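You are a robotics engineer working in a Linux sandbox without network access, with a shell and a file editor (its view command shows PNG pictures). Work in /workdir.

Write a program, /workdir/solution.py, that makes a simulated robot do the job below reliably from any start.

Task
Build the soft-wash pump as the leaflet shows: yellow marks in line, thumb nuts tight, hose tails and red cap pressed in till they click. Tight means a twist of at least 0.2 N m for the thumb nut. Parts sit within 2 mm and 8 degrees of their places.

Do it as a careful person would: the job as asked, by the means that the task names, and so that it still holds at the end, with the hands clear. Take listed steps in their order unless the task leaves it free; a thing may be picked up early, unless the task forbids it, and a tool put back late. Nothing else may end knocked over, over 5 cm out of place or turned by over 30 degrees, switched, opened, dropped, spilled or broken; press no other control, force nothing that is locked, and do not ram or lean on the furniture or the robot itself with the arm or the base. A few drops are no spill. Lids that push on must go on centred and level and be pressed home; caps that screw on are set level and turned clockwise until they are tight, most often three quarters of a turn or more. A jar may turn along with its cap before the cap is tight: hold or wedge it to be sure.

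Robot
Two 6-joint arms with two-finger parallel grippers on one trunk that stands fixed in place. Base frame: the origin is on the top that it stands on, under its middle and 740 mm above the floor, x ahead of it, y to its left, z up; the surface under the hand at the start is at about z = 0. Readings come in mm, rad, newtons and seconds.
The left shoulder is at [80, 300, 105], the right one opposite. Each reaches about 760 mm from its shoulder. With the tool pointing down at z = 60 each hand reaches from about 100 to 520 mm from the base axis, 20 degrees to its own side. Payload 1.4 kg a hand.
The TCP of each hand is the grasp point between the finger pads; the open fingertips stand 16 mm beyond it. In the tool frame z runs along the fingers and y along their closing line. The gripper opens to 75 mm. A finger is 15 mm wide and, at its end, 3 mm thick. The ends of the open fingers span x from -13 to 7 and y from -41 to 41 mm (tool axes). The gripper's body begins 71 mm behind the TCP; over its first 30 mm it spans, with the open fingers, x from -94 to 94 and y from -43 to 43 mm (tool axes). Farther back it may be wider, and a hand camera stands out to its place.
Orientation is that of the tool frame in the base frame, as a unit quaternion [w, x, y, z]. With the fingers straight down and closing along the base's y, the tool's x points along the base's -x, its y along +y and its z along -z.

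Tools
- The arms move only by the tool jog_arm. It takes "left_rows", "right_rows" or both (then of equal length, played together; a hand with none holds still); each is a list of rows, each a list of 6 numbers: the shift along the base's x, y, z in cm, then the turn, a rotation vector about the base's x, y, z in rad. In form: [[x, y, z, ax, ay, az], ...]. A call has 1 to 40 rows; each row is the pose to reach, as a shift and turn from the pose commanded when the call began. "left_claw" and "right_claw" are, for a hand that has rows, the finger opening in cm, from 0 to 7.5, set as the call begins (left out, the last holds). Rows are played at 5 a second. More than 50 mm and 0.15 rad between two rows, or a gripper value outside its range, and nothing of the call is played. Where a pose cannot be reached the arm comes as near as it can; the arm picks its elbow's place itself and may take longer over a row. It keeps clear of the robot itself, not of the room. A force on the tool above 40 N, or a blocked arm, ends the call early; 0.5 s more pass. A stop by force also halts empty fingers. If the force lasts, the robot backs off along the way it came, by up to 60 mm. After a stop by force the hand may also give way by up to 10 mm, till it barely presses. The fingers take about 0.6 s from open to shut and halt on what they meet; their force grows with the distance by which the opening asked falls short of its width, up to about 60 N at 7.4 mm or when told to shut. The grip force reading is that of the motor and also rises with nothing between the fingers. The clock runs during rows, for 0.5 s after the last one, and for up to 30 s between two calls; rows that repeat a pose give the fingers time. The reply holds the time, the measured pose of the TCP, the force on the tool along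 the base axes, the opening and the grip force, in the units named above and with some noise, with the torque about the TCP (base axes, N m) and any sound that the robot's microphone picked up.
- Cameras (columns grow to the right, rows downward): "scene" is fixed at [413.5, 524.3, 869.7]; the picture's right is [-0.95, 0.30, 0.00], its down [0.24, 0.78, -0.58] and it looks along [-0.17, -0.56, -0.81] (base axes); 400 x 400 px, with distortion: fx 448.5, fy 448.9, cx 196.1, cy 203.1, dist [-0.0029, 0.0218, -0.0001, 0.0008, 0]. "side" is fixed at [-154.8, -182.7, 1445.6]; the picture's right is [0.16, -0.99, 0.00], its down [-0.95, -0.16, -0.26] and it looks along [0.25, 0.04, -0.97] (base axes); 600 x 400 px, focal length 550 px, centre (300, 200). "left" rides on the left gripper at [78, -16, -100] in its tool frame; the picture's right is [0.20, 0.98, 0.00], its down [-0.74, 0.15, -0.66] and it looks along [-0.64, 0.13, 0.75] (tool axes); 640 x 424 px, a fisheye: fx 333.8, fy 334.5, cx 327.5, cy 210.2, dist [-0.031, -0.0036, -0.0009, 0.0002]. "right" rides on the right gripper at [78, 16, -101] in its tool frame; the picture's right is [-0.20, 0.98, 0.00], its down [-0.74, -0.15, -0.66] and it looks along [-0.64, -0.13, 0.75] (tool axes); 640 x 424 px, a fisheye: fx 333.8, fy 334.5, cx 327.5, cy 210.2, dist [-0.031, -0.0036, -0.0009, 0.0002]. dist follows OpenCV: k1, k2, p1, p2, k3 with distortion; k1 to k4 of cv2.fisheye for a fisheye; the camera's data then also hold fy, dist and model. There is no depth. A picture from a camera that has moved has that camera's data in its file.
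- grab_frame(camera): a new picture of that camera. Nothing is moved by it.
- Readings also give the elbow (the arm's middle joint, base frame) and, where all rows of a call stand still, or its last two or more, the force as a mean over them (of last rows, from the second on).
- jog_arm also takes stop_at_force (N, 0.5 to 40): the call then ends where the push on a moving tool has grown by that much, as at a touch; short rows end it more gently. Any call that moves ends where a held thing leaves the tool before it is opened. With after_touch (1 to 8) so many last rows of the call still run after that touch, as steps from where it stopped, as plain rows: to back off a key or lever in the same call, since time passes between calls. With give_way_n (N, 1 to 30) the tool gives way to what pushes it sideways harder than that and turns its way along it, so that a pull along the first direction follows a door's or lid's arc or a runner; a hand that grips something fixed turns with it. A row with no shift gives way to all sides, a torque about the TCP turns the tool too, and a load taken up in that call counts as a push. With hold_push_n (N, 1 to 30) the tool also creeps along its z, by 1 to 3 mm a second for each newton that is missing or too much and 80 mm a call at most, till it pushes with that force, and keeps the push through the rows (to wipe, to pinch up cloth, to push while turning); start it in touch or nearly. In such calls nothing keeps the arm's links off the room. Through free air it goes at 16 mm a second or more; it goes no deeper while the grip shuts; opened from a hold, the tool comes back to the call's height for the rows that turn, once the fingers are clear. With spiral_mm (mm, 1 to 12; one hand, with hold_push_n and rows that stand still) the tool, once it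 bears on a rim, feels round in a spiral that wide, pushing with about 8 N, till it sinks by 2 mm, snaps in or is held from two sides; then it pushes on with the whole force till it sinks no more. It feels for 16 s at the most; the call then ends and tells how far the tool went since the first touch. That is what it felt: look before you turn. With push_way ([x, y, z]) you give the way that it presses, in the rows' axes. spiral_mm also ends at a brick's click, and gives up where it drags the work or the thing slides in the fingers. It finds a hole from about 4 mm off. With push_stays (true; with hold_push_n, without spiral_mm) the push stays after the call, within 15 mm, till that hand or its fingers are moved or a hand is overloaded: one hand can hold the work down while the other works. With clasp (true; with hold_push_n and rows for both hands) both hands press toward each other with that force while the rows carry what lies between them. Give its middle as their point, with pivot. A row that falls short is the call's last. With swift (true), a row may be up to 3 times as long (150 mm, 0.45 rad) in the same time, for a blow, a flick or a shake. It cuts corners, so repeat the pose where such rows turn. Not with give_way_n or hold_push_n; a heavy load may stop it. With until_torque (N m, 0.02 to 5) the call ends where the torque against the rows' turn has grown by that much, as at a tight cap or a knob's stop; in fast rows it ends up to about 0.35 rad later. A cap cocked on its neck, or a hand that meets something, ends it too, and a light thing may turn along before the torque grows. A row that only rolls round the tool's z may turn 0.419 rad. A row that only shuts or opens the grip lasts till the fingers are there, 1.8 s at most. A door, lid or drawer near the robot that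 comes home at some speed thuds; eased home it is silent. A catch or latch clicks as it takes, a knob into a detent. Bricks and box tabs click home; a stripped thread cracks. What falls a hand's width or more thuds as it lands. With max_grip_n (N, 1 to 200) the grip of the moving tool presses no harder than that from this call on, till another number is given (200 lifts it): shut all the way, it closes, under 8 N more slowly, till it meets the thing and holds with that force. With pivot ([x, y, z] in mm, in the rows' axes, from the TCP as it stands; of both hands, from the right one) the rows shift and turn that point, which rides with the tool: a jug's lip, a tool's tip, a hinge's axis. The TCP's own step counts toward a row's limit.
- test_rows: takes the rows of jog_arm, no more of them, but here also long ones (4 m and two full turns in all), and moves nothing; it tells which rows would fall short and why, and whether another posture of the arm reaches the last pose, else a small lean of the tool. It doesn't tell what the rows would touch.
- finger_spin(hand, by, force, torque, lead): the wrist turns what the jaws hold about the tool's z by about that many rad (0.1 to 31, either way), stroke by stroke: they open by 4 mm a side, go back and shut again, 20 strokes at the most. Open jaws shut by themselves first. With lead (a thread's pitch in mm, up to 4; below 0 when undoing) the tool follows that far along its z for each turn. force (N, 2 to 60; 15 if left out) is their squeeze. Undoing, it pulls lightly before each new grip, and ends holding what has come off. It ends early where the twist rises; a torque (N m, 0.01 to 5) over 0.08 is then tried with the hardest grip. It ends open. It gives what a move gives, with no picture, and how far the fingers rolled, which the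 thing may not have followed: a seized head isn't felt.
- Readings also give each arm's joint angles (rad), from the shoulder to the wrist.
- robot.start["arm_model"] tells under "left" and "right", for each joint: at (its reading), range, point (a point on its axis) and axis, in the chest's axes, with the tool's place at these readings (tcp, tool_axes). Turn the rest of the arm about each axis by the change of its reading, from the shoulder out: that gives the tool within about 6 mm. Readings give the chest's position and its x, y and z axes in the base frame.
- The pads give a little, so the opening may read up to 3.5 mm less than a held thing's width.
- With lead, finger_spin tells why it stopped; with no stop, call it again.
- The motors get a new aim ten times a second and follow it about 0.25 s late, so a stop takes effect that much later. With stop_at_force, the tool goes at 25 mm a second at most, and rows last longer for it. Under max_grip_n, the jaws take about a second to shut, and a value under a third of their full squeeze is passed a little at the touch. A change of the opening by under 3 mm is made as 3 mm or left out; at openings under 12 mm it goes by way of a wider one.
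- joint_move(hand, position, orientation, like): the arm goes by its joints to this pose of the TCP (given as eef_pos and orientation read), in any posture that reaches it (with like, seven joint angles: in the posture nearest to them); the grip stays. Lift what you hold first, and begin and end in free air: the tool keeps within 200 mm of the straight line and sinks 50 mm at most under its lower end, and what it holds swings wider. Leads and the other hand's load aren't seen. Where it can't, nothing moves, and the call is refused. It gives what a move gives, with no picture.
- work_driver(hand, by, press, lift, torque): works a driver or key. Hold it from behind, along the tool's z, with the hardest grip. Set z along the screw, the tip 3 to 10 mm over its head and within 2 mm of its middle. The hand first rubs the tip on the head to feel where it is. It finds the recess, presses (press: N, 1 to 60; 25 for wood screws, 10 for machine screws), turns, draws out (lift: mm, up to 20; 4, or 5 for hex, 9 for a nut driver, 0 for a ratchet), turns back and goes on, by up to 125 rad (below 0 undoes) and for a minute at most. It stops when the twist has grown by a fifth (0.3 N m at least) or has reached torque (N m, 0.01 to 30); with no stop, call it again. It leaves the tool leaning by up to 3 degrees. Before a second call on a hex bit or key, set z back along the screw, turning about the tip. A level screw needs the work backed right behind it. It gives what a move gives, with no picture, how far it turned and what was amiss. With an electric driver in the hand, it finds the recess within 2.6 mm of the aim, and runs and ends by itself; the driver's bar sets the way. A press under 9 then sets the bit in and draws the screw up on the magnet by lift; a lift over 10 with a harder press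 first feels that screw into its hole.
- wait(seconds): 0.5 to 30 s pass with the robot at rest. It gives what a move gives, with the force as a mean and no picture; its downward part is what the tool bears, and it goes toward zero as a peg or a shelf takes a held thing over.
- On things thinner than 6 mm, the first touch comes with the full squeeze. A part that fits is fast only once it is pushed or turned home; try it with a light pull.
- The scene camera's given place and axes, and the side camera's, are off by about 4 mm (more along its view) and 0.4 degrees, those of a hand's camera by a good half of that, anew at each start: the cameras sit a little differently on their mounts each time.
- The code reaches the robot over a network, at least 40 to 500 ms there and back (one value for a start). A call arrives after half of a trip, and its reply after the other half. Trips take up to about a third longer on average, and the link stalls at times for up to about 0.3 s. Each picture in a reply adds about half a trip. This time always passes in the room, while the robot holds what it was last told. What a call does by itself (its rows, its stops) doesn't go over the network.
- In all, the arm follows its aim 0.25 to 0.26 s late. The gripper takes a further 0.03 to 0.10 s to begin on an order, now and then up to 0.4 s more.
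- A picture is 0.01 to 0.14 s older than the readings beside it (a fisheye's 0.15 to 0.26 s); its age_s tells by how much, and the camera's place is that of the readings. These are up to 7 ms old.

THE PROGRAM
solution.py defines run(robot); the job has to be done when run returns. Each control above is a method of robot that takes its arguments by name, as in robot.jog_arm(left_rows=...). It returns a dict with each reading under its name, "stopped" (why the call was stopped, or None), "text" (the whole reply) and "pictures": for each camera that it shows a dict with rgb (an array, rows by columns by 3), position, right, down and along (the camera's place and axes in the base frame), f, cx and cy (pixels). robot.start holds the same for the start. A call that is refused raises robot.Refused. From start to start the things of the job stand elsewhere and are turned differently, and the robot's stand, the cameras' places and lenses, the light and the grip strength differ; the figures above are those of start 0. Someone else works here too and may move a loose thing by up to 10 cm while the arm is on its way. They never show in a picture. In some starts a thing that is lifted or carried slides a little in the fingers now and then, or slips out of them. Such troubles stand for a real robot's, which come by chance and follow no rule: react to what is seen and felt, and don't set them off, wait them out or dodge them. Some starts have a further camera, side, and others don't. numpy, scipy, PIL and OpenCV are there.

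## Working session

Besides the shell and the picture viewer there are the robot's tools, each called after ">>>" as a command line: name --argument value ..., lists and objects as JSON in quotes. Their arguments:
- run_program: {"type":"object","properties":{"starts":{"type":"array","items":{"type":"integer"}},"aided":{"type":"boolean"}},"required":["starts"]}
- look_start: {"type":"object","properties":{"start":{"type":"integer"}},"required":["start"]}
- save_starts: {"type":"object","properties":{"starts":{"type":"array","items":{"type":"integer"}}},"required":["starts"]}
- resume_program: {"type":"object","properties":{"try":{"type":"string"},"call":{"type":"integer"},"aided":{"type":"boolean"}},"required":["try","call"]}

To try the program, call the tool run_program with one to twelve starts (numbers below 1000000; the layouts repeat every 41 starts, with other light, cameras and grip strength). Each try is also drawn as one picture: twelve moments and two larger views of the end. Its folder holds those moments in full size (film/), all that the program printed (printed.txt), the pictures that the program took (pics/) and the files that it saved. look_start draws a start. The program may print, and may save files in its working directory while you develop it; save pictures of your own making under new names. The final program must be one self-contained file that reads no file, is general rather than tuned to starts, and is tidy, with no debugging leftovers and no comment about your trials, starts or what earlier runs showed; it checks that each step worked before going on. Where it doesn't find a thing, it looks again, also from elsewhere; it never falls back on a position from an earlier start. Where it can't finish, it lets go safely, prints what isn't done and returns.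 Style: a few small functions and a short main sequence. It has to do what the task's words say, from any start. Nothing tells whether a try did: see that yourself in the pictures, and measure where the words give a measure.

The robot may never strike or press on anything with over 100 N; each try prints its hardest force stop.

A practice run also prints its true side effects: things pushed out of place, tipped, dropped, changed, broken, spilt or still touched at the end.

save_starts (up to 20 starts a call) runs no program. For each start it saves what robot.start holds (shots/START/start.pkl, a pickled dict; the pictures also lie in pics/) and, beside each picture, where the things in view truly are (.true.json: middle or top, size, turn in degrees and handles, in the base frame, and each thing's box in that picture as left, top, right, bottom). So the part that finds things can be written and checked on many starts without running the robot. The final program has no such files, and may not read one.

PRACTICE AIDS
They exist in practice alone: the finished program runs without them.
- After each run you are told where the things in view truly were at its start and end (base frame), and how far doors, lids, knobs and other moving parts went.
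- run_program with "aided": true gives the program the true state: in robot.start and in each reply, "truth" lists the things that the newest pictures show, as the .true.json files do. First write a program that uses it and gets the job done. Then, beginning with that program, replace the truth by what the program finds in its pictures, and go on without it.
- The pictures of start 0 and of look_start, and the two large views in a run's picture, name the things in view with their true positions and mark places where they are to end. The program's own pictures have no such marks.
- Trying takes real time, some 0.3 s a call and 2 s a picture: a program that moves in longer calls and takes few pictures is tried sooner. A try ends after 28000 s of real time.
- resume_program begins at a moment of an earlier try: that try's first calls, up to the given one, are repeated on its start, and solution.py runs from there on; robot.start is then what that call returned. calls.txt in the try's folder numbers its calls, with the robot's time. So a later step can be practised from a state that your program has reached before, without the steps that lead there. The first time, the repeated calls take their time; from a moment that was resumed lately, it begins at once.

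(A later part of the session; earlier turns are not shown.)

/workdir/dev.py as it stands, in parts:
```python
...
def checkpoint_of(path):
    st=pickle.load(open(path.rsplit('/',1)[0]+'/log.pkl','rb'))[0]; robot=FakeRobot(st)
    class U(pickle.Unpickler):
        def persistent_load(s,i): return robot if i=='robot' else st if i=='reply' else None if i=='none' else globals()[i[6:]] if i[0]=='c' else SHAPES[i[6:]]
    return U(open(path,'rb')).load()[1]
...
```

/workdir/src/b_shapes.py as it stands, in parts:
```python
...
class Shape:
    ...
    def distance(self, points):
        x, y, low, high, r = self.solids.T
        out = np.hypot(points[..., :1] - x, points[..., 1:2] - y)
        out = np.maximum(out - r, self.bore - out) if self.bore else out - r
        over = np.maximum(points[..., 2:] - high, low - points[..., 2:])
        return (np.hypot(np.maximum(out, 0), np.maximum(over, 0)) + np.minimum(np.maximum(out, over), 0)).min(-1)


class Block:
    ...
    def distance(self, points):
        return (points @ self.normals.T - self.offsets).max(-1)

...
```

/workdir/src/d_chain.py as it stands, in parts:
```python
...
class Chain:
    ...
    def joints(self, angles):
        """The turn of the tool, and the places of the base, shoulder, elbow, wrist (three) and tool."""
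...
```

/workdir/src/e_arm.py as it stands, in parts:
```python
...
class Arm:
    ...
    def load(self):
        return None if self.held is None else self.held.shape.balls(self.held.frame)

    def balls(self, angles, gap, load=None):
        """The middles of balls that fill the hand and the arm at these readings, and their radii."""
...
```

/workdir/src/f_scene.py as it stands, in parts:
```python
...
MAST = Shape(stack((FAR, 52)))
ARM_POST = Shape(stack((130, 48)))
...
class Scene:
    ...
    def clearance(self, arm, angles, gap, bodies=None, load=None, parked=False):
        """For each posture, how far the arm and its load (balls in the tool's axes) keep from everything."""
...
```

```bash
cd /workdir && cat src/l_grasps.py src/m_handling.py src/n_seating.py; cat show.py brief.py ed.py
```

```text
# ---------------------------------------------------------------- choosing grasps

# The band of a part that is gripped: its heights, its width, its distance from the axis, and the squeeze.
Hold = namedtuple("Hold", "low high width aside force", defaults=(0, 200))
HOLDS = {"housing": Hold(0, 20, 18, 43), "diaphragm": Hold(6, 16, 15.8), "plate": Hold(20, 30, 21.8),
         "cover": Hold(20, 36, 38), "bearing": Hold(0, 12, 32), "piston": Hold(6, 15.7, 17.8),
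         "inlet": Hold(6, 16, 15.4), "outlet": Hold(6, 16, 15.4), "nut": Hold(20, 32, 25.6),
         "tail": Hold(10, 22, 16.5), "cap": Hold(0, 22, 30)}
SIDES = 36
AROUND = np.array([standing((0, 0, 0), yaw) for yaw in np.arange(SIDES) * 2 * np.pi / SIDES])
PICK_SLACK, RELEASE_SLACK, HOVER, NEVER = 14.0, 6.0, 40.0, 1e3


@functools.lru_cache(None)
def grasps_of(kind):
    """Tool poses in the part's axes, by style and by side, and how poor the hold of each style is."""
    hold, styles, costs = HOLDS[kind], [], []
    band = np.array([(x, 0, z) for x in (-2, 0, 2) for z in np.linspace(hold.low, hold.high, 21)])
    pitches = np.arange(-0.8, 0.85, 0.1) if kind in PLATES else np.arange(-2.75, 2.8, 0.125)
    for pitch, share, depth, aside in itertools.product(pitches, (0.35, 0.5, 0.7), (13, 11, 8, 4), {hold.aside, -hold.aside}):
        turn = rot((0, -pitch, 0)) @ TOOL_DOWN
        tool = pose(turn, (0, aside, hold.low + share * (hold.high - hold.low)) - turn @ (2.5 if depth > 9 else 0.5, 0, depth))
        x, _, z = apply(inv(tool), band).T
        overlap = (hold.high - hold.low) * np.mean((x < FINGER_EDGE) & (z < 16) & (z > -12) & (x > np.maximum(z - 19, -10)))
        if overlap > 4.5:
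            styles.append(tool)
            costs.append(8 * np.exp(-overlap / 4) + 0.8 * abs(pitch))
    return AROUND @ np.array(styles)[:, None], np.array(costs)


def strain(scene, arm, tools, gaps, rise, bodies):
    """How near the arm comes to its limits and to things when it sinks to these poses, with the two finger gaps."""
    flat = tools.reshape(-1, 4, 4)
    cost = np.full(len(flat), NEVER)
    corners = np.r_[FINGER_BALLS[[0, 2, -1]] + (0, gaps[0] / 2, 0, 0), [(88, 18, -108, 21)]]
    corners = np.r_[corners, corners * (1, -1, 1, 1)]
    good = np.flatnonzero((flat[:, 2, :3] @ corners[:, :3].T + flat[:, 2, 3:] - corners[:, 3]).min(1) > 0)
    paths = arm.solve(np.array([pose(None, UP * height) @ flat[good] for height in (0, 3, rise / 2, rise)]))
    room = np.minimum(arm.chain.room(paths), 1.35 - np.abs(paths[..., 4])).min(0)
    clear = np.where(room > 0.04, 99.0, -1)
    for path, gap in zip(paths, gaps * 2):
        if (clear > 0.5).any():
            clear[clear > 0.5] = np.minimum(clear[clear > 0.5], scene.clearance(arm, path[clear > 0.5], gap, bodies, parked=True))
    cost[good] = np.where(clear > 0.5, 8 * np.exp(-clear.clip(0) / 1.5) + 6 * np.exp(-room.clip(0) / 0.08)
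                          + 0.4 * paths[0, :, 4] ** 2 + 0.1 * paths[0, :, 5] ** 2, NEVER)
    return cost.reshape(tools.shape[:-2])


def free_spots(scene, thing):
    """Places on the mat with room for the thing: one between the arms, one before each, then any."""
    spots = np.array([(x, y, 0.0) for x in range(90, 480, 15) for y in range(-540, 541, 15)])
    room = scene.gaps(spots + 5 * UP, 0.0, scene.bodies(thing), 200, floor=False) - thing.shape.radius
    aims = [(220, 0, 0), (280, 250, 0), (280, -250, 0)]
    while True:
        aim = aims.pop(0) if aims else np.r_[scene.dice.uniform((120, -400), (450, 400)), 0]
        yield spots[np.argmax(4 * room.clip(None, 45) - 500 * (room < 15) - np.linalg.norm(spots - aim, axis=1))]


class Stop:
    """A pose in which a part can be left, that in which it then rests, and the cost of each grasp for both."""

    def __init__(self, release, rest, leave, take):
        self.release, self.rest, self.leave, self.take = release, rest, leave, take


def grasp_costs(scene, kind, frame, slacks, rise, bodies):
    tools, gaps = frame @ grasps_of(kind)[0], [HOLDS[kind].width + slack for slack in slacks]
    return np.array([strain(scene, arm, tools, gaps, rise, bodies) for arm in scene.arms])


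def stops_at(scene, thing, spot):
    """The poses in which the thing could be put down at the spot, to be gripped anew."""
    shape, bodies = thing.shape, scene.bodies(thing)

    def costs(frame):
        return grasp_costs(scene, thing.kind, frame, [PICK_SLACK] * 2, HOVER, bodies)

    rest = standing(spot)
    if thing.kind in PLATES:
        cost = costs(rest)
        return [Stop(*[rest @ AROUND[k]] * 2, *[np.roll(cost, -k, 2)] * 2) for k in range(SIDES)]
    stops = [Stop(rest, rest, *[costs(rest)] * 2)] if thing.kind != "tail" else []
    if lean(thing.frame) > 0.5:
        tilt = max(tilt for tilt in KINDS[thing.kind].rests if tilt < 2)
        for yaw in scene.dice.uniform(0, 2 * np.pi) + np.arange(6) * np.pi / 3:
            rest = shape.resting(tilt, yaw, spot)
            take = costs(rest)
            release = shape.resting(tilt + 0.33, yaw, spot) if lean(thing.frame) > 2.5 else rest
            stops.append(Stop(release, rest, take if release is rest else costs(release), take))
    return stops


def plan_move(scene, thing, seats, rise):
    """The arm and grasp to take the thing with, and the stop to leave it at if it can't go straight to its seat."""
    kind, hold_costs = thing.kind, grasps_of(thing.kind)[1][:, None]

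    def link(take, leave):
        return take + hold_costs + (leave if kind in PLATES else leave.min(2, keepdims=True))

    start = grasp_costs(scene, kind, thing.frame, [PICK_SLACK] * 2, HOVER, scene.bodies())
    goal = np.min([grasp_costs(scene, kind, seat, (RELEASE_SLACK, 0), rise, scene.bodies(thing)) for seat in seats], 0)
    best, stop, stops = link(start, goal), None, []
    for tries, spot in zip(range(7), free_spots(scene, thing)):
        if best.min() < 9 + 4 * tries or start.min() >= NEVER:
            break
        stops += stops_at(scene, thing, spot)
        to_go = np.array([link(each.take, goal).min() for each in stops])
        for near in [stops[k] for k in np.argsort(to_go)[:4]]:
            to_go = np.minimum(to_go, [link(each.take, near.leave).min() + 5 + to_go[stops.index(near)] for each in stops])
        for each, rest in zip(stops, to_go):
            costs = link(start, each.leave) + 5 + rest
            if costs.min() < best.min():
                best, stop = costs, each
    if best.min() >= NEVER:
        raise Trouble(f"no grasp was found for the {kind}")
    arm, style, side = np.unravel_index(best.argmin(), best.shape)
    return scene.arms[arm], grasps_of(kind)[0][style, side], stop, best.min()


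# ---------------------------------------------------------------- picking up and putting down

def locate(scene, shot, thing, reach):
    """Fits a resting thing anew in a picture from close by."""
    view, fingers = shot.close_up()
    others = scene.bodies(thing) + fingers
    start = search_edges(view, thing.body, thing.frame, reach, others)[0]
    fit = fit_edges([view], thing.body, start, RESTING, others=others, guess=thing.frame)
    note(shot, 'locate', thing.kind, between(thing.frame, fit.frame) * DEG, fit, draw=[(thing.body, fit.frame, others)])
    if fit.share < 0.4:
        raise Trouble(f"the {thing.kind} is not where it was seen")
    thing.frame = fit.frame


def pick(scene, arm, thing, grasp):
    hold = HOLDS[thing.kind]
    take_turn(scene, arm)
    arm.grip(hold.width + PICK_SLACK, rows=1)
    travel(scene, arm, arm.solve(shifted(thing.frame @ grasp, UP * HOVER)))
    arm.settle(0.015, 6)
    locate(scene, look(scene, arm), thing, 25)
    arm.glide(shifted(thing.frame @ grasp, UP * 12))
    arm.settle(0.015, 8)
    locate(scene, look(scene, arm), thing, 8)
    for _ in range(3):
        arm.glide(thing.frame @ grasp, 4)
        miss = between(arm.tool(), thing.frame @ grasp)
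        note(None, 'grasp miss', miss * DEG)
        if np.linalg.norm(miss[:3]) < 1.5:
            break
        arm.settle(0.012, 6)
    held = inv(arm.tool()) @ thing.frame
    arm.grip(0, max_grip_n=hold.force)
    note(None, 'gap', arm.gap, hold.width, arm.reply[arm.name + '_gripper_force'])
    if not -4.5 < arm.gap - hold.width < 2.5:
        arm.grip(hold.width + PICK_SLACK)
        arm.glide(shifted(arm.tool(), UP * HOVER))
        raise Trouble(f"the {thing.kind} was missed")
    held = aligned(held, unit(held[:3, 2] * (1, 0, 1)))
    held[1, 3] = inv(grasp)[1, 3]
    arm.held = Thing(thing.kind, held)
    scene.loose.remove(thing)
    arm.glide(shifted(arm.tool(arm.aim), UP * HOVER), 12, 0)
    arm.settle(0.015, 6)
    refit_held(scene, look(scene, arm))


def refit_held(scene, shot):
    """Measures where the part sits in the fingers."""
    arm, held = shot.arm, shot.arm.held
    if arm.gap < HOLDS[held.kind].width - 5:
        arm.held = None
        raise Trouble(f"the {held.kind} slipped out of the fingers")
    view, fingers = shot.close_up()
    tool = arm.tool(shot.angles)
    others = fingers + (scene.pump() if held.kind not in PLATES else [])
    spread = [2.5] * 3 + [0.04 if held.kind in PLATES else 0.015] * 3
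    start = search_edges(view, held.body, tool @ held.frame, 8, others)[0]
    fit = fit_edges([view], held.body, start, spread, (4, 3, 2, 2), others, tool @ held.frame)
    note(shot, 'held', between(held.frame, inv(tool) @ fit.frame) * DEG, fit, draw=[(held.body, fit.frame, others)])
    held.frame = inv(tool) @ fit.frame


def let_go(scene, arm, rise):
    arm.grip(HOLDS[arm.held.kind].width + RELEASE_SLACK + 1)
    arm.held = None
    arm.glide(shifted(arm.tool(arm.aim), UP * rise), 10)


def best_tool(scene, arm, frames, rise):
    """The tool pose that brings the held part to one of the frames most easily."""
    tools = frames @ inv(arm.held.frame)
    costs = strain(scene, arm, tools, [HOLDS[arm.held.kind].width + RELEASE_SLACK, arm.gap], rise, scene.bodies())
    note(None, 'best tool', costs.min())
    if costs.min() >= NEVER:
        raise Trouble(f"the {arm.held.kind} sits badly in the fingers")
    return tools[costs.argmin()]


def put_down(scene, arm, stop):
    kind = arm.held.kind
    tool = best_tool(scene, arm, stop.release @ (AROUND[:1] if kind in PLATES else AROUND), HOVER)
    travel(scene, arm, arm.solve(shifted(tool, UP * HOVER)))
    arm.glide(shifted(tool, UP * 8))
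    arm.settle(0.015, 8)
    arm.glide(shifted(tool, -UP), 3)
    let_go(scene, arm, HOVER)
    scene.loose.append(Thing(kind, stop.rest))


# ---------------------------------------------------------------- seating a part

def sight_seat(scene, arm, seat):
    """Sees the held part and the pump in one picture; gives the tool pose that seats the part, and the part's offset."""
    shot = look(scene, arm)
    refit_held(scene, shot)
    part = arm.tool() @ arm.held.frame
    others = [(arm.held.shape, part)]
    start = search_edges(shot, scene.built, scene.motor.frame, 12, others)[0]
    fit = fit_edges([shot], scene.built, start, [3, 3, 3, 0.012, 0.012, 0.012], (5, 4, 3, 2, 2), others, scene.motor.frame)
    offset = inv(fit.frame @ seat.frame) @ part
    yaw = heading(aligned(offset, UP)[:3, 0])
    if seat.kind in PLATES:
        yaw = np.round(yaw / THIRD) * THIRD
    note(shot, 'pump', between(scene.motor.frame, fit.frame) * DEG, fit, draw=[(scene.built, fit.frame, others)])
    offset = between(standing((0, 0, 0), yaw), offset)
    note(None, 'OFFSET', (offset - np.r_[0, 0, seat.lead, 0, 0, 0]) * DEG, arm.force)
    return fit.frame @ seat.frame @ standing((0, 0, 0), yaw) @ inv(arm.held.frame), offset


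def peck(scene, arm, seat, tool, tries):
    """Dabs the part onto its guide, each time a little elsewhere, till it sinks in."""
    rim, drift = shifted(tool, UP * seat.lead), np.zeros(3)
    for k in range(tries):
        aside = polar(0.35 * np.sqrt(k), 2.4 * k)
        heights = (2, 3, 3, 3, 2.5, 2, 1, 0, -1.5, -3, -4.5, -6, -6, -6)
        path = arm.solve(np.array([shifted(rim, aside - drift + UP * height) for height in heights]))
        arm.play([*(path + arm.tremor(np.r_[0, 0.018, 0.015, 0.012, [0.009] * 10])), path[-1]])
        miss = arm.tool()[:3, 3] - rim[:3, 3]
        note(None, 'peck', k, miss, arm.force)
        if miss[2] < -2.2:
            return
        drift += (miss - aside) * (1, 1, 0) / (k + 2)


def seat_part(scene, arm, seat):
    rise = rise_over(seat)
    tool = best_tool(scene, arm, release_frames(scene, seat), rise)
    travel(scene, arm, arm.solve(shifted(tool, UP * rise)))
    arm.settle()
    tool, offset = sight_seat(scene, arm, seat)
    for _ in range(5):
        arm.glide(shifted(tool, UP * (seat.lead + 5)))
        arm.settle()
        tool, offset = sight_seat(scene, arm, seat)
        peck(scene, arm, seat, tool, 8)
        tool, offset = sight_seat(scene, arm, seat)
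        if offset[2] < seat.lead - 2:
            break
    else:
        raise Trouble(f"the {seat.kind} did not go in")
    arm.glide(shifted(tool, -UP * 5), 3)
    tool, offset = sight_seat(scene, arm, seat)
    if seat.kind == "nut":
        return
    let_go(scene, arm, rise + 5)
    scene.built.append((SHAPES[seat.kind], seat.frame))
    note(look(scene, arm), 'done', seat.kind, draw=[(scene.built, scene.motor.frame, [])])


def mount(scene, seat):
    for _ in range(5):
        thing = next(thing for thing in scene.loose if thing.kind == seat.kind)
        seats = release_frames(scene, seat)[:3 if seat.kind in PLATES else 1]
        arm, grasp, stop, cost = plan_move(scene, thing, seats, rise_over(seat))
        note(None, 'PLAN', seat.kind, arm.name, thing.middle, np.arctan2(-grasp[2, 0], -grasp[2, 2]), stop and stop.rest[:3, 3], cost)
        pick(scene, arm, thing, grasp)
        if stop is None:
            return seat_part(scene, arm, seat)
        put_down(scene, arm, stop)
# show.py RUN n n n ... [-c crop] : pictures with the fitted outlines
from dev import *
a=sys.argv[2:]; crop=0; sc=1.0; cols=3; plain='-p' in a
if plain: a.remove('-p')
for fl in ('-c','-s','-n'):
    if fl in a:
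        i=a.index(fl); v=float(a[i+1]); del a[i:i+2]
        if fl=='-c': crop=int(v)
        elif fl=='-s': sc=v
        else: cols=int(v)
d=glob.glob(f'/workdir/runs/{sys.argv[1]}*')[0]; LOG=pickle.load(open(d+'/log.pkl','rb'))[1]
fs=sorted([f for f in glob.glob(d+'/pics/*.png') if f.endswith(('left.png','right.png'))],key=lambda f:int(f.split('/')[-1].split('_')[0]))[-len(LOG):]
ns=[k for x in a for k in (range(int(x.split('-')[0]),int(x.split('-')[1])+1) if '-' in x else [int(x)])]; ims=[]
for n in ns:
    e=LOG[n]; im=(255*(cv2.imread(fs[n])/255.)**.6).astype(np.uint8)
    m=(e['draw'][0].min(0)+e['draw'][0].max(0))/2 if e['draw'] and len(e['draw'][0]) else np.array([320,180])
    M=np.array([[sc,0,sc*(crop/2-m[0])],[0,sc,sc*(crop/2-m[1])]]) if crop else np.array([[sc,0,0],[0,sc,0.]]); M[:,2]+=(sc-1)/2*0
    im=cv2.warpAffine(im,M,(int(crop*sc),)*2 if crop else (int(640*sc),int(424*sc)),flags=cv2.INTER_CUBIC)
    for px,col in zip([] if plain else e['draw'],[(255,255,0),(255,0,255),(0,255,255)]*3):
        for u in px@M[:,:2].T+M[:,2]: cv2.circle(im,tuple(np.round(u).astype(int)),0 if sc<2 else 1,col,-1)
    cv2.putText(im,f'{n} '+' '.join(t.split()[0] for t in e['text']),(3,12),0,0.42,(0,255,255),1); ims.append(im)
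sheet(ims,min(cols,len(ims)))
import sys,glob,re
for d in sorted(glob.glob(f'/workdir/runs/{sys.argv[1]}*')):
    print('==',d.split('/')[-1]); out=''
    for l in open(d+'/notes.txt'):
        w=l.split()
        if 'PLAN' in l: print(out); out=re.sub(r'\s+',' ',l.strip())+' |'
        elif ' peck ' in l: out+=' p'+re.search(r'\[.*?\]',l).group(0).replace('  ',' ').replace('[ ','[')
        elif 'OFFSET' in l: out+=' O(%s)'%','.join(re.search(r'\[(.*?)\]',l).group(1).split()[:3])
        elif ' gap ' in l: out+=' gap'+w[2]
        elif '!' in l and 'stops so far' not in l or 'Trouble' in l or 'Error' in l: out+=' '+l.strip()[:90]
    print(out)
def sub(f,a,b):
    f='/workdir/src/'+f if '/' not in f and f[1]=='_' else f
    s=open(f).read(); assert a in s,(f,a); open(f,'w').write(s.replace(a,b,1))
def cut(f,a,b,new):
    """replaces from the start of a up to (not including) b; b=None: to the end"""
    f='/workdir/src/'+f if '/' not in f and f[1]=='_' else f
    s=open(f).read(); i=s.index(a); j=len(s) if b is None else s.index(b,i+1); open(f,'w').write(s[:i]+new+s[j:])
```

```bash
cd /workdir && ls runs | tail -12; grep -n "reach" runs/018_start1/notes.txt | head; echo; cat runs/018_start13/notes.txt | cut -c1-170 | head -70
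```

```text
012_start4
013_start1
013_start4
014_start4
015_start4
016_start4
017_start1
017_start13
017_start4
018_start1
018_start13
018_start4
4:c114   ! right hand out of reach, approached as far as the arm can: row 6 (row 6: the arm would meet the robot's body; short by 3.0 mm and 0.017 rad)
6:c117   ! right hand out of reach, approached as far as the arm can: row 2 (row 2: the arm would meet the robot's body; short by 6.0 mm and 0.035 rad)
8:c119   ! right hand out of reach, approached as far as the arm can: row 2 (row 2: the arm would meet the robot's body; short by 6.0 mm and 0.017 rad)
10:c121   ! right hand out of reach, approached as far as the arm can: row 2 (row 2: the arm would meet the robot's body; short by 5.0 mm and 0.017 rad)

c108 CHECKPOINT 0
c108 PLAN bearing right [243. -21.   6.] 0.75 None 2.71
c113 #33 locate bearing [-3.4  5.   0.1 -0.2 -0.5 -0. ] sh 0.73/171
c116 #34 locate bearing [ 0.4  1.1  1.3 -0.1  1.2 -0.9] sh 0.65/171
c117 grasp miss [ 0.9 -0.4 -2.6 -0.1  0.3 -0.2]
c119 grasp miss [ 0.9  0.7  0.7 -0.1 -0.  -0.1]
c120 gap 30.40 32 55.10
c123 #35 held [-0.3  0.4  0.3 -0.1  0.3  0.1] sh 0.68/139
c123 best tool 0.07
c126 #36 held [ 0.5 -0.1 -1.   0.  -0.3 -0. ] sh 0.62/140
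c126 #36 pump [-1.3  0.7 -1.4 -0.1  0.1  0.4] sh 0.79/331
c126 OFFSET [ 0.6 -0.7 72.   0.7  0.1  0. ] [-0.5 -0.1 -0.1]
c129 #37 held [-0.7  3.   0.7  0.   0.  -0. ] sh 0.63/95
c129 #37 pump [-1.5  0.9 -1.2 -0.1 -0.1 -0. ] sh 0.69/351
c129 OFFSET [-1.3  3.7  3.9  0.1  0.2  0. ] [-0.7 -1.3 -0.6]
c130 peck 0 [2.5 2.5 1.1] [-1.5 -2.  -1.8]
c131 peck 1 [1.5 1.5 1.2] [1.7 2.1 2.8]
c132 peck 2 [ 1.1 -0.1  1.2] [ 0.4 -0.3  0.7]
c133 peck 3 [0.  0.1 1.2] [1.9 0.8 1.1]
c134 peck 4 [ 1.4 -0.5  1.3] [2.2 2.2 2.3]
c135 peck 5 [1.4 0.1 1.1] [1.3 1.1 2.8]
c136 peck 6 [0.7 1.2 1.1] [0.9 0.8 1.4]
c137 peck 7 [-0.7 -0.8  1.3] [0.8 0.  1. ]
c138 #38 held [-0.2  0.4  0.6 -0.  -0.1  0. ] sh 0.60/90
c138 #38 pump [-2.4  0.7 -1.  -0.3  0.2  0.1] sh 0.73/356
c138 OFFSET [ 0.4  0.3  1.   1.3 -1.1  0. ] [0.8 0.  1. ]
c141 #39 held [-0.   0.2  0.1 -0.2 -0.1  0.2] sh 0.47/89
c141 #39 pump [-2.3  1.1 -1.1 -0.3  0.   0.4] sh 0.65/367
c141 OFFSET [ 0.7 -0.3  4.3  0.1  0.5  0. ] [-0.3 -0.3 -0.6]
c142 peck 0 [3.1 1.8 0.8] [1.2 1.7 2.1]
c143 peck 1 [-0.1  1.2  0.8] [ 0.3 -0.2  0.9]
c144 peck 2 [0.2 0.5 0.8] [0.2 0.  1.4]
c145 peck 3 [0.2 0.2 0.8] [1.4 0.7 2.4]
c146 peck 4 [0.5 0.9 0.7] [-1.1 -0.3  1.3]
c147 peck 5 [0.4 0.3 0.8] [0.7 0.8 0.7]
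c148 peck 6 [-0.7 -0.2  1. ] [1.7 1.4 2.2]
c149 peck 7 [-0.3 -0.4  0.9] [-1.1 -1.2 -0.5]
c150 #40 held [-0.2  0.2  0.2  0.1  0.  -0.1] sh 0.54/82
c150 #40 pump [-2.3  1.2 -1.2 -0.2  0.   0.4] sh 0.67/356
c150 OFFSET [-0.1  0.1  1.1  0.7 -1.   0. ] [-1.1 -1.2 -0.5]
c153 #41 held [-0.3  0.5  0.4  0.1 -0.1 -0.1] sh 0.56/88
c153 #41 pump [-2.2  1.4 -1.  -0.1  0.   0.5] sh 0.66/364
c153 OFFSET [-2.7 -0.5  4.3 -0.1 -0.1  0. ] [ 0.1 -0.6 -0.5]
c154 peck 0 [1.7 1.4 0.4] [-2.9 -2.1 -0.3]
c155 peck 1 [2.  3.2 0.5] [-2.5 -1.6 -1. ]
c156 peck 2 [ 3.2 -0.1  0.8] [ 0.1  0.4 -0.7]
c157 peck 3 [1.  0.5 0.4] [-0.2 -0.2  0.3]
c158 peck 4 [0.5 0.6 0.4] [-0.9 -0.8 -0.1]
c159 peck 5 [0.1 0.5 0.2] [-0.9  0.1 -0.3]
c160 peck 6 [0.3 2.6 0.8] [1.1 0.8 0. ]
c161 peck 7 [1.  0.4 0.5] [0.8 0.7 1.3]
c162 #42 held [-0.4  2.7  0.6 -0.   0.3  0. ] sh 0.54/78
c162 #42 pump [-1.6  0.2 -1.1 -0.2  0.1 -0.1] sh 0.70/358
c162 OFFSET [-1.2  3.8  0.5  1.  -0.9  0. ] [0.8 0.7 1.3]
c165 #43 held [-0.5  0.5  0.3  0.1  0.1 -0.1] sh 0.44/79
c165 #43 pump [-1.8  1.1 -1.2 -0.1 -0.1  0.4] sh 0.66/373
c165 OFFSET [ 1.2  0.7  5.8 -0.1 -0.1  0. ] [0.4 1.2 0.2]
c166 peck 0 [3.4 1.8 0.6] [-1.8 -0.9 -0.7]
c167 peck 1 [0.8 1.5 0.5] [0.9 0.8 0.9]
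c168 peck 2 [-0.6 -0.2  0.4] [1.3 0.6 1.8]
c169 peck 3 [0.4 1.5 0.4] [-1.6 -0.4  0.9]
c170 peck 4 [0.5 1.4 0.4] [1.5 0.2 0.7]
c171 peck 5 [ 1.6 -0.1  0.6] [0.3 1.  0.9]
c172 peck 6 [-0.5  1.1  0.3] [-0.8 -1.1  0.7]
c173 peck 7 [-0.2 -0.   0.4] [-2.  -1.1 -0.5]
c174 #44 held [ 0.4  3.3  0.2  0.   0.1 -0. ] sh 0.39/69
c174 #44 pump [-3.1  1.4 -1.1 -0.3  0.2  0.4] sh 0.64/354
c174 OFFSET [-1.7  1.4  0.1  0.8 -1.   0. ] [-2.  -1.1 -0.5]
c177 #45 held [-2.3  1.2 -0.7 -0.   0.2  0. ] sh 0.45/71
c177 #45 pump [-1.4  0.7 -1.1 -0.1 -0.   0.4] sh 0.66/378
```

```bash
cd /workdir && cat dev.py; tail -60 runs/018_start4/notes.txt | cut -c1-170 | grep -v peck
```

```text
import glob,pickle,json,sys
exec(''.join(open(f).read() for f in sorted(glob.glob('/workdir/src/[a-y]_*.py'))))
np.set_printoptions(suppress=True,linewidth=200,precision=2)
def draw(shot,bodies,others=(),crop=None,sc=2,text='',at=None):
    _,px,_=shot.outline(bodies,others) if bodies else (0,np.zeros((0,2)),0)
    im=(255*(shot.rgb[:,:,::-1].clip(0,255)/255.)**0.65).astype(np.uint8); im[shot.masked]=im[shot.masked]*0.8+(0,0,40)
    if crop:
        m=at if at is not None else ((px.min(0)+px.max(0))/2 if len(px) else np.array([320,150])); M=np.array([[sc,0,crop/2*sc-sc*m[0]],[0,sc,crop/2*sc-sc*m[1]]]); size=(int(crop*sc),)*2
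    else: M=np.array([[sc,0,0],[0,sc,0.]]); size=(int(640*sc),int(424*sc))
    im=cv2.warpAffine(im,M,size,flags=cv2.INTER_CUBIC)
    for u in px@M[:,:2].T+M[:,2]: cv2.circle(im,tuple(np.round(u).astype(int)),0 if sc<1.5 else 1,(255,255,0),-1)
    cv2.putText(im,text,(3,12),0,0.42,(0,255,255),1); return im
def sheet(ims,cols,name='a'):
    ims=list(ims)
    while len(ims)%cols: ims.append(ims[0]*0)
    cv2.imwrite(f'/workdir/v/{name}.png',np.vstack([np.hstack(ims[i:i+cols]) for i in range(0,len(ims),cols)]))

class FakeRobot:
    def __init__(s,st): s.start=st
def load(run):
    d=glob.glob(f'/workdir/runs/{run}')[0]
    st,LOG=pickle.load(open(d+'/log.pkl','rb'))[:2]
    arms={h:Arm(FakeRobot(st),h) for h in HANDS}
    fs=sorted([f for f in glob.glob(d+'/pics/*.png') if not f.split('/')[-1].startswith('000_') and f.endswith(('left.png','right.png'))],key=lambda f:int(f.split('/')[-1].split('_')[0]))
    class L:
        def __len__(s): return len(LOG)
        def __getitem__(s,i):
            e=LOG[i]; pic=dict(st['pictures'][e['h']]); pic['rgb']=cv2.imread(fs[i])[:,:,::-1]
            sh=Shot(pic); a=arms[e['h']]; sh.arm,sh.angles,sh.gap,sh.frame,sh.n,sh.e=a,e['angles'],e['gap'],e['frame'],i,e
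            a.errors=e['errors']; sh.masked=np.unpackbits(e['masked']).reshape(424,640)>0; sh.file=fs[i]; return sh
    return arms,L()

import io,time
def checkpoint_of(path):
    st=pickle.load(open(path.rsplit('/',1)[0]+'/log.pkl','rb'))[0]; robot=FakeRobot(st)
    class U(pickle.Unpickler):
        def persistent_load(s,i): return robot if i=='robot' else st if i=='reply' else None if i=='none' else globals()[i[6:]] if i[0]=='c' else SHAPES[i[6:]]
    return U(open(path,'rb')).load()[1]
def note(*a,**k): pass
DEG=np.array([1,1,1,57.3,57.3,57.3])
c239 #66 held [ 0.  0. -0. -0.  0. -0.] sh 0.00/0
c239 #66 pump [ 0.6  1.  -5.8  0.6  0.9 -0.8] sh 0.65/610
c239 OFFSET [ 0.4 -0.3  6.2 -0.4 -2.  -0. ] [0.5 0.1 7.6]
c242 #67 held [ 0.3  0.5 -0.6 -0.1  0.   0. ] sh 0.00/0
c242 #67 pump [ 0.6  1.  -5.6  0.8  0.8 -1.2] sh 0.66/608
c242 OFFSET [ 0.7  0.7  6.6 -0.2 -0.3 -0. ] [ 1.1 -0.4  1.2]
c251 #68 held [-0. -0. -0.  0. -0. -0.] sh 0.00/0
c251 #68 pump [ 0.4  1.1 -5.9  0.4  1.3 -0.3] sh 0.64/612
c251 OFFSET [ 1.  -0.9  6.7  0.2 -2.  -0. ] [ 1.8 -0.3  8.6]
c254 #69 held [ 0.  0.  0.  0. -0. -0.] sh 0.00/0
c254 #69 pump [ 0.5  1.  -5.7  0.8  0.8 -1.1] sh 0.67/597
c254 OFFSET [ 1.2 -0.2  6.6 -0.6 -0.1 -0. ] [-1.4  0.1 -0.7]
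c263 #70 held [-0.1 -0.7 -0.1 -0.  -0.   0. ] sh 0.75/8
c263 #70 pump [ 0.4  0.6 -6.1  0.3  1.3 -0.4] sh 0.64/632
c263 OFFSET [-0.9 -1.   6.9  0.2 -1.9 -0. ] [-0.7  0.   8.2]
c266 #71 held [ 0.  0. -0. -0.  0. -0.] sh 0.00/0
c266 #71 pump [ 0.9  1.2 -6.   0.7  0.7 -0.8] sh 0.64/608
c266 OFFSET [-0.2 -0.6  6.9 -0.6  0.3 -0. ] [ 0.7 -1.   2.2]
c275 #72 held [-0.  0.  0. -0. -0.  0.] sh 0.00/0
c275 #72 pump [ 0.3  0.4 -6.   0.5  1.1 -1.2] sh 0.61/588
c275 OFFSET [ 1.6 -0.6  6.7 -0.3 -2.1 -0. ] [-2.2  1.1  7.1]
c275 Traceback (most recent call last):
  File "solution.py", line 1563, in run
    _run(_Proxy(robot))
    ~~~~^^^^^^^^^^^^^^^
  File "solution.py", line 1496, in run
    mount(scene, seat)
    ~~~~~^^^^^^^^^^^^^
  File "solution.py", line 1468, in mount
    return seat_part(scene, arm, seat)
  File "solution.py", line 1450, in seat_part
    raise Trouble(f"the {seat.kind} did not go in")
<run_path>.Trouble: the piston did not go in
```

```bash
cd /workdir && python3 show.py 018_start13 34 35 36 37 38 44 -c 220 -s 2.4 -n 3 && cp v/a.png v/b.png && grep -n "PLAN" -A16 runs/018_start4/notes.txt | tail -18 | cut -c1-150
```

```text
--
85:c198 PLAN piston left [472.   50.    7.8] 0.38 None 3.49
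86-c202 #59 locate piston [-5.  -4.9 -0.8  0.1  0.4  0. ] sh 0.46/87
87-c205 #60 locate piston [-0.3  0.  -2.   0.2  0.6  0. ] sh 0.65/91
88-c206 grasp miss [ 0.5 -0.3 -1.5 -0.   0.1  0.1]
89-c208 grasp miss [ 0.5  0.   1.1  0.1 -0.1  0.1]
90-c209 gap 16.30 17.80 53.40
91-c212 #61 held [-1.3 -0.3 -0.5 -0.1 -0.   0. ] sh 0.56/62
92-c212 best tool 2.56
93-c215 #62 held [ 0.2 -0.7 -0.2  0.  -0.1 -0. ] sh 0.66/61
94-c215 #62 pump [ 0.   0.9 -5.   0.   0.8 -0.3] sh 0.75/491
95-c215 OFFSET [-1.1 -2.3 64.5 -0.6 -1.7 -0. ] [-1.4  0.7 -1.5]
96-c218 #63 held [ 0.  0. -0.  0.  0.  0.] sh 0.00/0
97-c218 #63 pump [ 0.7  1.1 -5.5  0.6  0.5 -1. ] sh 0.66/620
98-c218 OFFSET [-0.2  0.3  6.1 -0.8  0.1 -0. ] [ 0.7 -0.8  1.2]
99-c219 peck 0 [ 0.5 -0.7  5.3] [-0.5  0.5  5.2]
100-c220 peck 1 [ 0.3 -0.1  5.2] [0.3 0.4 7.2]
101-c221 peck 2 [ 0.3 -1.1  5.4] [0.6 0.  6.7]
```

View /workdir/v/b.png

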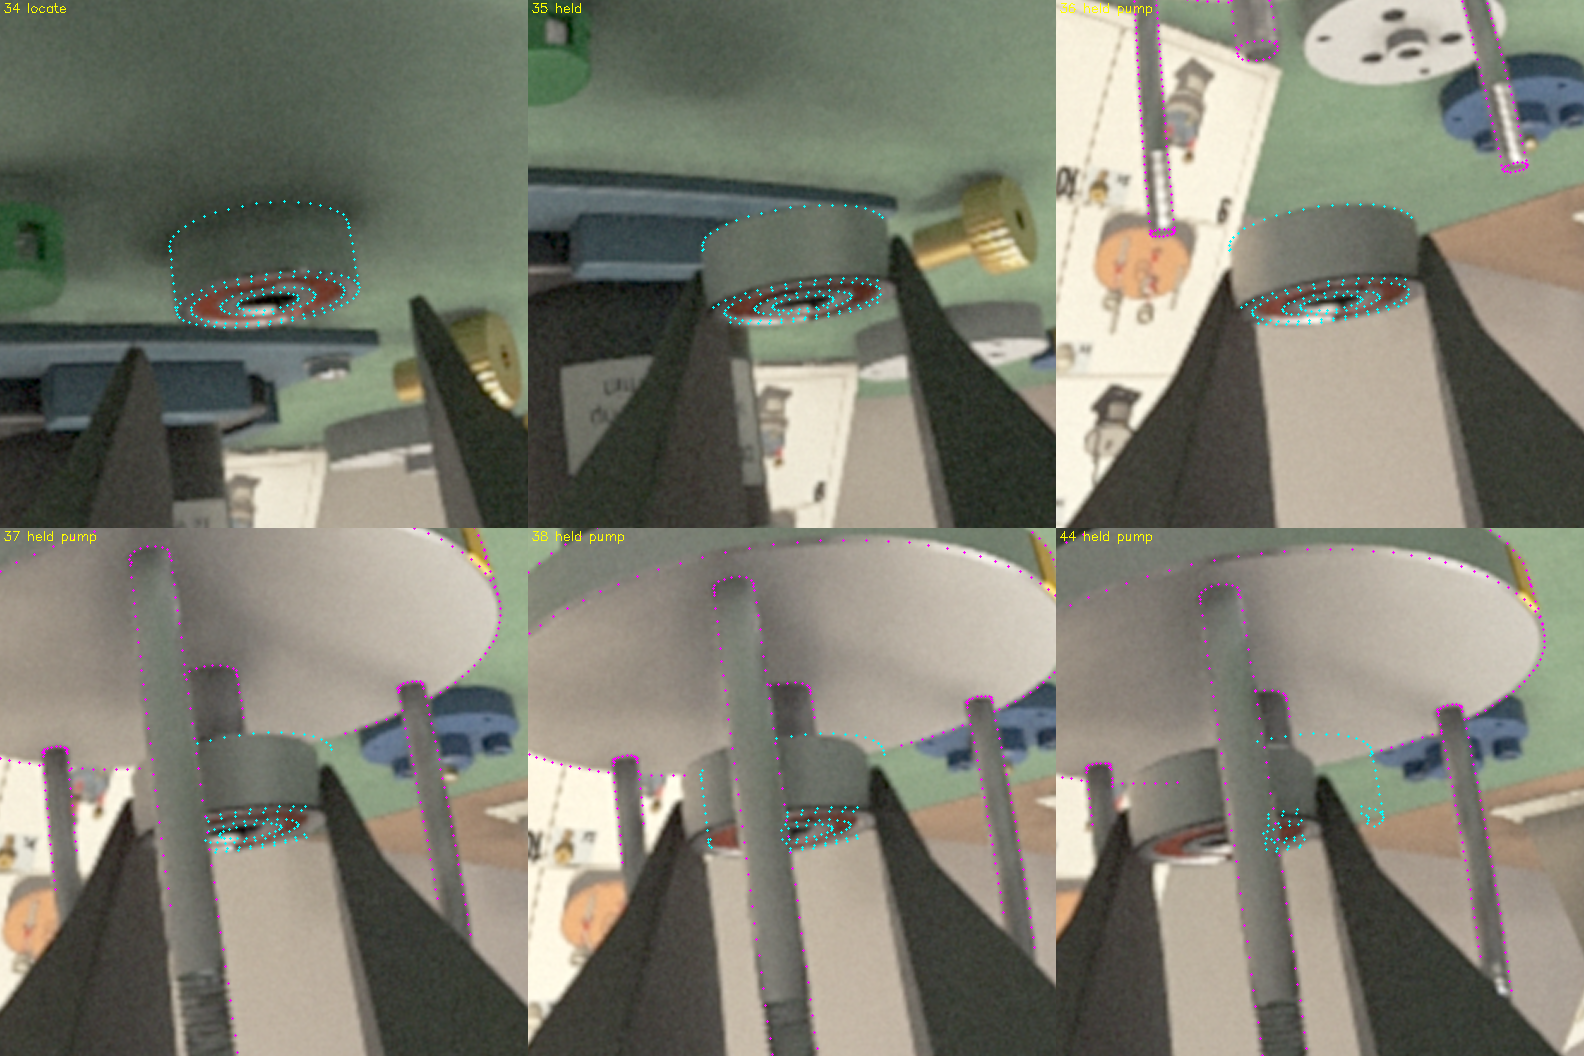

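```bash
cd /workdir && python3 show.py 018_start4 59 60 61 62 63 64 -c 220 -s 2.4 -n 3
```

```text
(no output)
```

View /workdir/v/a.png

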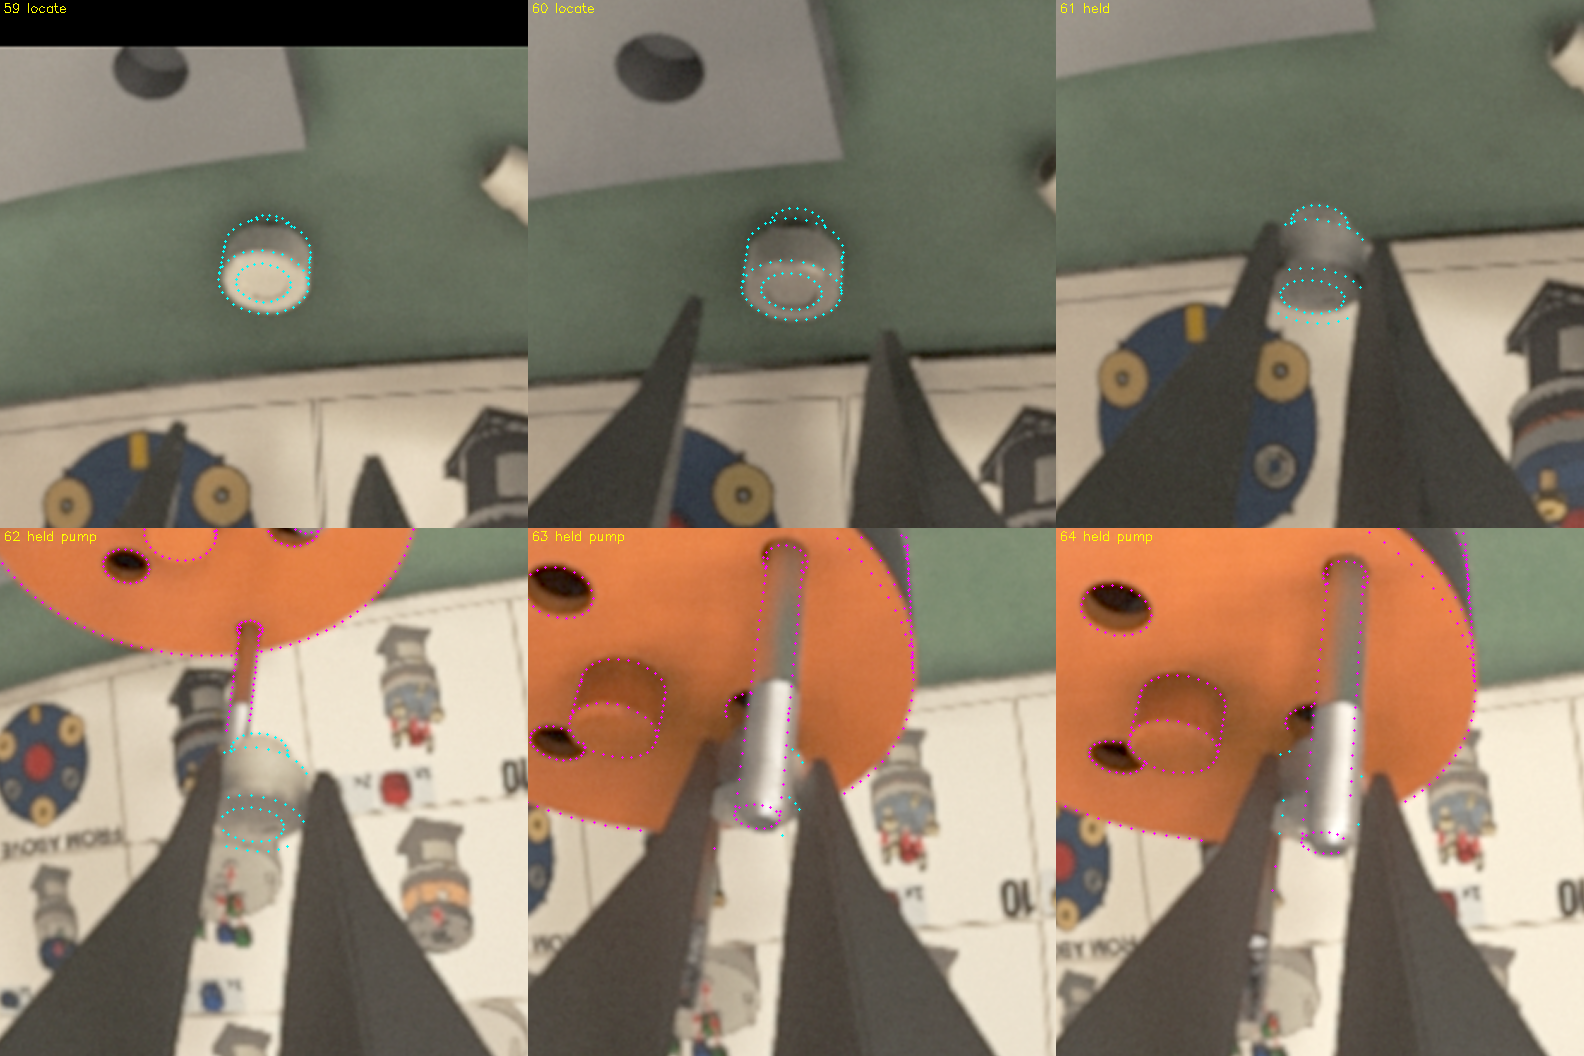

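```bash
cd /workdir && python3 -c "
import json
t=json.load(open('shots/4/pics/000_scene.true.json'))
print(type(t), list(t) if isinstance(t,dict) else '')
for x in (t['things'] if isinstance(t,dict) else t): print(x)
" | cut -c1-260; ls runs/018_start4 runs/018_start4/pics | head -30; grep pump runs/018_start4/notes.txt | cut -c1-80 | head -20
```

```text
<class 'dict'> ['time_s', 'things']
{'name': 'cam bearing', 'centre': [243.0, 98.0, 6.0], 'size': [32.0, 32.0, 12.0], 'yaw': -16.0, 'tilt': 0, 'foot_top_z': [0.0, 12.0], 'box': [170, 243, 183, 257]}
{'name': 'drive housing', 'centre': [197.0, 423.0, 10.0], 'size': [102.0, 104.0, 20.0], 'yaw': 74.0, 'tilt': 0, 'foot_top_z': [0.0, 20.0], 'box': [77, 168, 95, 203]}
{'name': 'diaphragm plate', 'centre': [375.0, 534.0, 8.0], 'size': [102.0, 104.0, 16.0], 'yaw': 111.0, 'tilt': 0, 'foot_top_z': [0.0, 16.0], 'box': [87, 117, 118, 144]}
{'name': 'diaphragm piston', 'centre': [472.0, 50.0, 8.0], 'size': [18.0, 18.0, 16.0], 'yaw': -144.0, 'tilt': 0, 'foot_top_z': [0.0, 16.0], 'box': [250, 197, 257, 206]}
{'name': 'inlet valve', 'centre': [306.0, 92.0, 8.0], 'size': [16.0, 16.0, 16.0], 'yaw': 155.0, 'tilt': 0, 'foot_top_z': [0.0, 16.0], 'box': [194, 229, 200, 237]}
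{'name': 'diaphragm piston', 'centre': [143.0, 223.0, 8.0], 'size': [18.0, 18.0, 16.0], 'yaw': 22.0, 'tilt': 0, 'foot_top_z': [0.0, 16.0], 'box': [106, 240, 114, 248]}
{'name': 'inlet valve', 'centre': [228.0, -142.0, 8.0], 'size': [16.0, 16.0, 16.0], 'yaw': 132.0, 'tilt': 0, 'foot_top_z': [0.0, 16.0], 'box': [249, 316, 257, 325]}
{'name': 'diaphragm piston', 'centre': [252.0, 272.0, 8.0], 'size': [18.0, 18.0, 16.0], 'yaw': 180.0, 'tilt': 0, 'foot_top_z': [0.0, 16.0], 'box': [125, 201, 133, 209]}
{'name': 'inlet valve', 'centre': [183.0, 83.0, 8.0], 'size': [16.0, 16.0, 16.0], 'yaw': 35.0, 'tilt': 0, 'foot_top_z': [0.0, 16.0], 'box': [160, 266, 166, 274]}
{'name': 'valve plate', 'centre': [360.0, 381.0, 15.0], 'size': [102.0, 104.0, 30.0], 'yaw': -103.0, 'tilt': 0, 'foot_top_z': [0.0, 30.0], 'box': [111, 142, 151, 176]}
{'name': 'outlet valve', 'centre': [343.0, -183.0, 8.0], 'size': [16.0, 16.0, 16.0], 'yaw': -44.0, 'tilt': 0, 'foot_top_z': [0.0, 16.0], 'box': [296, 291, 304, 300]}
{'name': 'pump cover', 'centre': [601.0, 462.0, 22.0], 'size': [102.0, 104.0, 44.0], 'yaw': 92.0, 'tilt': 0, 'foot_top_z': [0.0, 44.0]}
{'name': 'thumb nut', 'centre': [497.0, -125.0, 13.0], 'size': [26.0, 26.0, 32.0], 'yaw': -162.0, 'tilt': 90, 'foot_top_z': [0.0, 26.0], 'box': [312, 226, 325, 242]}
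{'name': 'thumb nut', 'centre': [166.0, 173.0, 13.0], 'size': [26.0, 26.0, 32.0], 'yaw': 41.0, 'tilt': 90, 'foot_top_z': [0.0, 26.0], 'box': [124, 243, 136, 259]}
{'name': 'thumb nut', 'centre': [102.0, 115.0, 13.0], 'size': [26.0, 26.0, 32.0], 'yaw': -70.0, 'tilt': 90, 'foot_top_z': [0.0, 26.0], 'box': [118, 276, 135, 290]}
{'name': 'hose tail', 'centre': [465.0, 116.0, 8.0], 'size': [17.0, 17.0, 42.0], 'yaw': -128.0, 'tilt': 98, 'foot_top_z': [-3.0, 20.0], 'box': [227, 182, 235, 197]}
runs/018_start4:
calls.txt
cp_0.pkl
cp_1.pkl
cp_2.pkl
cp_3.pkl
film
film.png
log.pkl
notes.txt
pics
printed.txt
solution.py

runs/018_start4/pics:
000_left.json
000_left.png
000_right.json
000_right.png
000_scene.json
000_scene.png
000_side.json
000_side.png
007_left.json
007_left.png
011_left.json
011_left.png
015_left.json
015_left.png
020_left.json
c121 #36 pump [-0.5  0.4 -1.8  0.4  0.3 -0.3] sh 0.65/350
c124 #37 pump [-0.   0.4 -2.4 -0.1  0.2 -0.2] sh 0.74/369
c133 #38 pump [-0.4 -0.2 -2.5 -0.   0.1 -0.4] sh 0.74/345
c136 #39 pump [-0.2  0.1 -2.6 -0.5 -0.1 -0.2] sh 0.72/358
c138 #40 pump [ 0.1 -0.2 -2.5 -0.4 -0.1 -0.2] sh 0.75/324
c140 #41 pump [-0.1 -0.7 -2.4  0.2  0.1 -0.4] sh 0.75/307
c160 #46 pump [ 1.3  0.7 -3.4  0.1 -0.  -0.3] sh 0.56/456
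c163 #47 pump [ 0.3  0.  -2.8  0.2 -0.4 -0.4] sh 0.56/435
c165 #48 pump [ 0.6  0.7 -3.8  0.  -0.7 -0.1] sh 0.64/401
c167 #49 pump [-0.2  1.6 -2.4  0.2  0.4 -0.4] sh 0.67/352
c187 #54 pump [ 0.7  1.3 -3.4 -0.3  0.2 -0.7] sh 0.60/420
c190 #55 pump [ 0.6  0.4 -3.4 -0.3 -0.2 -0.5] sh 0.63/361
c193 #56 pump [ 0.4  0.5 -3.4 -0.1 -0.3 -0.5] sh 0.68/300
c195 #57 pump [-0.3 -0.2 -2.3 -0.6 -0.  -0.7] sh 0.68/292
c215 #62 pump [ 0.   0.9 -5.   0.   0.8 -0.3] sh 0.75/491
c218 #63 pump [ 0.7  1.1 -5.5  0.6  0.5 -1. ] sh 0.66/620
c227 #64 pump [ 0.4  0.2 -5.7  0.6  0.8 -1. ] sh 0.64/612
c230 #65 pump [ 0.3  0.9 -5.6  0.7  0.7 -1.1] sh 0.65/611
c239 #66 pump [ 0.6  1.  -5.8  0.6  0.9 -0.8] sh 0.65/610
c242 #67 pump [ 0.6  1.  -5.6  0.8  0.8 -1.2] sh 0.66/608
```

```bash
cd /workdir && cat > q10.py <<'E'
from dev import *
sc=checkpoint_of('runs/018_start1/cp_0.pkl'); M=pickle.load(open('runs/018_start1/log.pkl','rb'))[2]
arm=sc.arms[1]
for m in M[-8:]:
    q=m['q'][None]; pts,r=arm.balls(q,46); pts=pts[0]
    d=ARM_POST.distance(pts-arm.chain.base)-r; k=d.argmin()
    pl=arm.chain.joints(q)[1][0]
    up=min((np.linalg.norm(pts-(pl[1]+s*(pl[2]-pl[1])),axis=1)-r)[:-6].min() for s in np.linspace(0,1,11))
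    print(m['c'],m['q'],'post',d[k].round(),k-len(d),'upper',up.round(),'mast',(MAST.distance(pts)-r).min().round(),sc.clearance(arm,q,46,[]).round(), 'wrist',(pl[3]-pl[0]).round(),(pl[4]-pl[0]).round())
print(arm.chain.links, arm.chain.limits)
E
python3 q10.py
```

```text
118 [-1.08 -0.74  2.68  0.92 -0.54 -1.13] post 23.0 -7 upper 59.0 mast 71.0 [15.] wrist [ 43. -81. 266.] [ 53. -99. 195.]
119 [-1.08 -0.74  2.68  0.92 -0.54 -1.13] post 23.0 -7 upper 59.0 mast 71.0 [15.] wrist [ 43. -81. 266.] [ 53. -99. 195.]
120 [-1.08 -0.74  2.68  0.92 -0.53 -1.13] post 23.0 -7 upper 58.0 mast 72.0 [15.] wrist [ 43. -81. 266.] [ 53. -99. 195.]
121 [-1.08 -0.74  2.68  0.92 -0.53 -1.13] post 23.0 -7 upper 58.0 mast 72.0 [15.] wrist [ 43. -81. 266.] [ 53. -99. 195.]
122 [-1.08 -0.74  2.69  0.92 -0.54 -1.13] post 22.0 -7 upper 58.0 mast 72.0 [14.] wrist [ 44. -82. 266.] [ 53. -99. 194.]
123 [-1.07 -0.74  2.69  0.92 -0.53 -1.13] post 22.0 -7 upper 58.0 mast 73.0 [14.] wrist [ 44. -81. 266.] [ 54. -99. 194.]
124 [-1.07 -0.74  2.69  0.92 -0.53 -1.13] post 22.0 -7 upper 58.0 mast 73.0 [14.] wrist [ 44. -81. 266.] [ 53. -99. 194.]
125 [-1.07 -0.76  2.55  1.07 -0.53 -1.11] post 20.0 -7 upper 56.0 mast 70.0 [5.] wrist [ 44. -80. 301.] [ 54. -97. 230.]
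[[ 20.04   0.   105.  ]
 [ -0.07  -0.   264.06]
 [-59.91  -0.   245.02]
 [ -0.02  -0.    73.98]
 [  0.     0.     0.  ]
 [ 44.04   0.   166.32]] [[-2.58  3.02]
 [-1.54  2.06]
 [ 0.03  3.05]
 [-1.54  1.54]
 [-1.54  1.54]
 [-2.06  2.06]]
```

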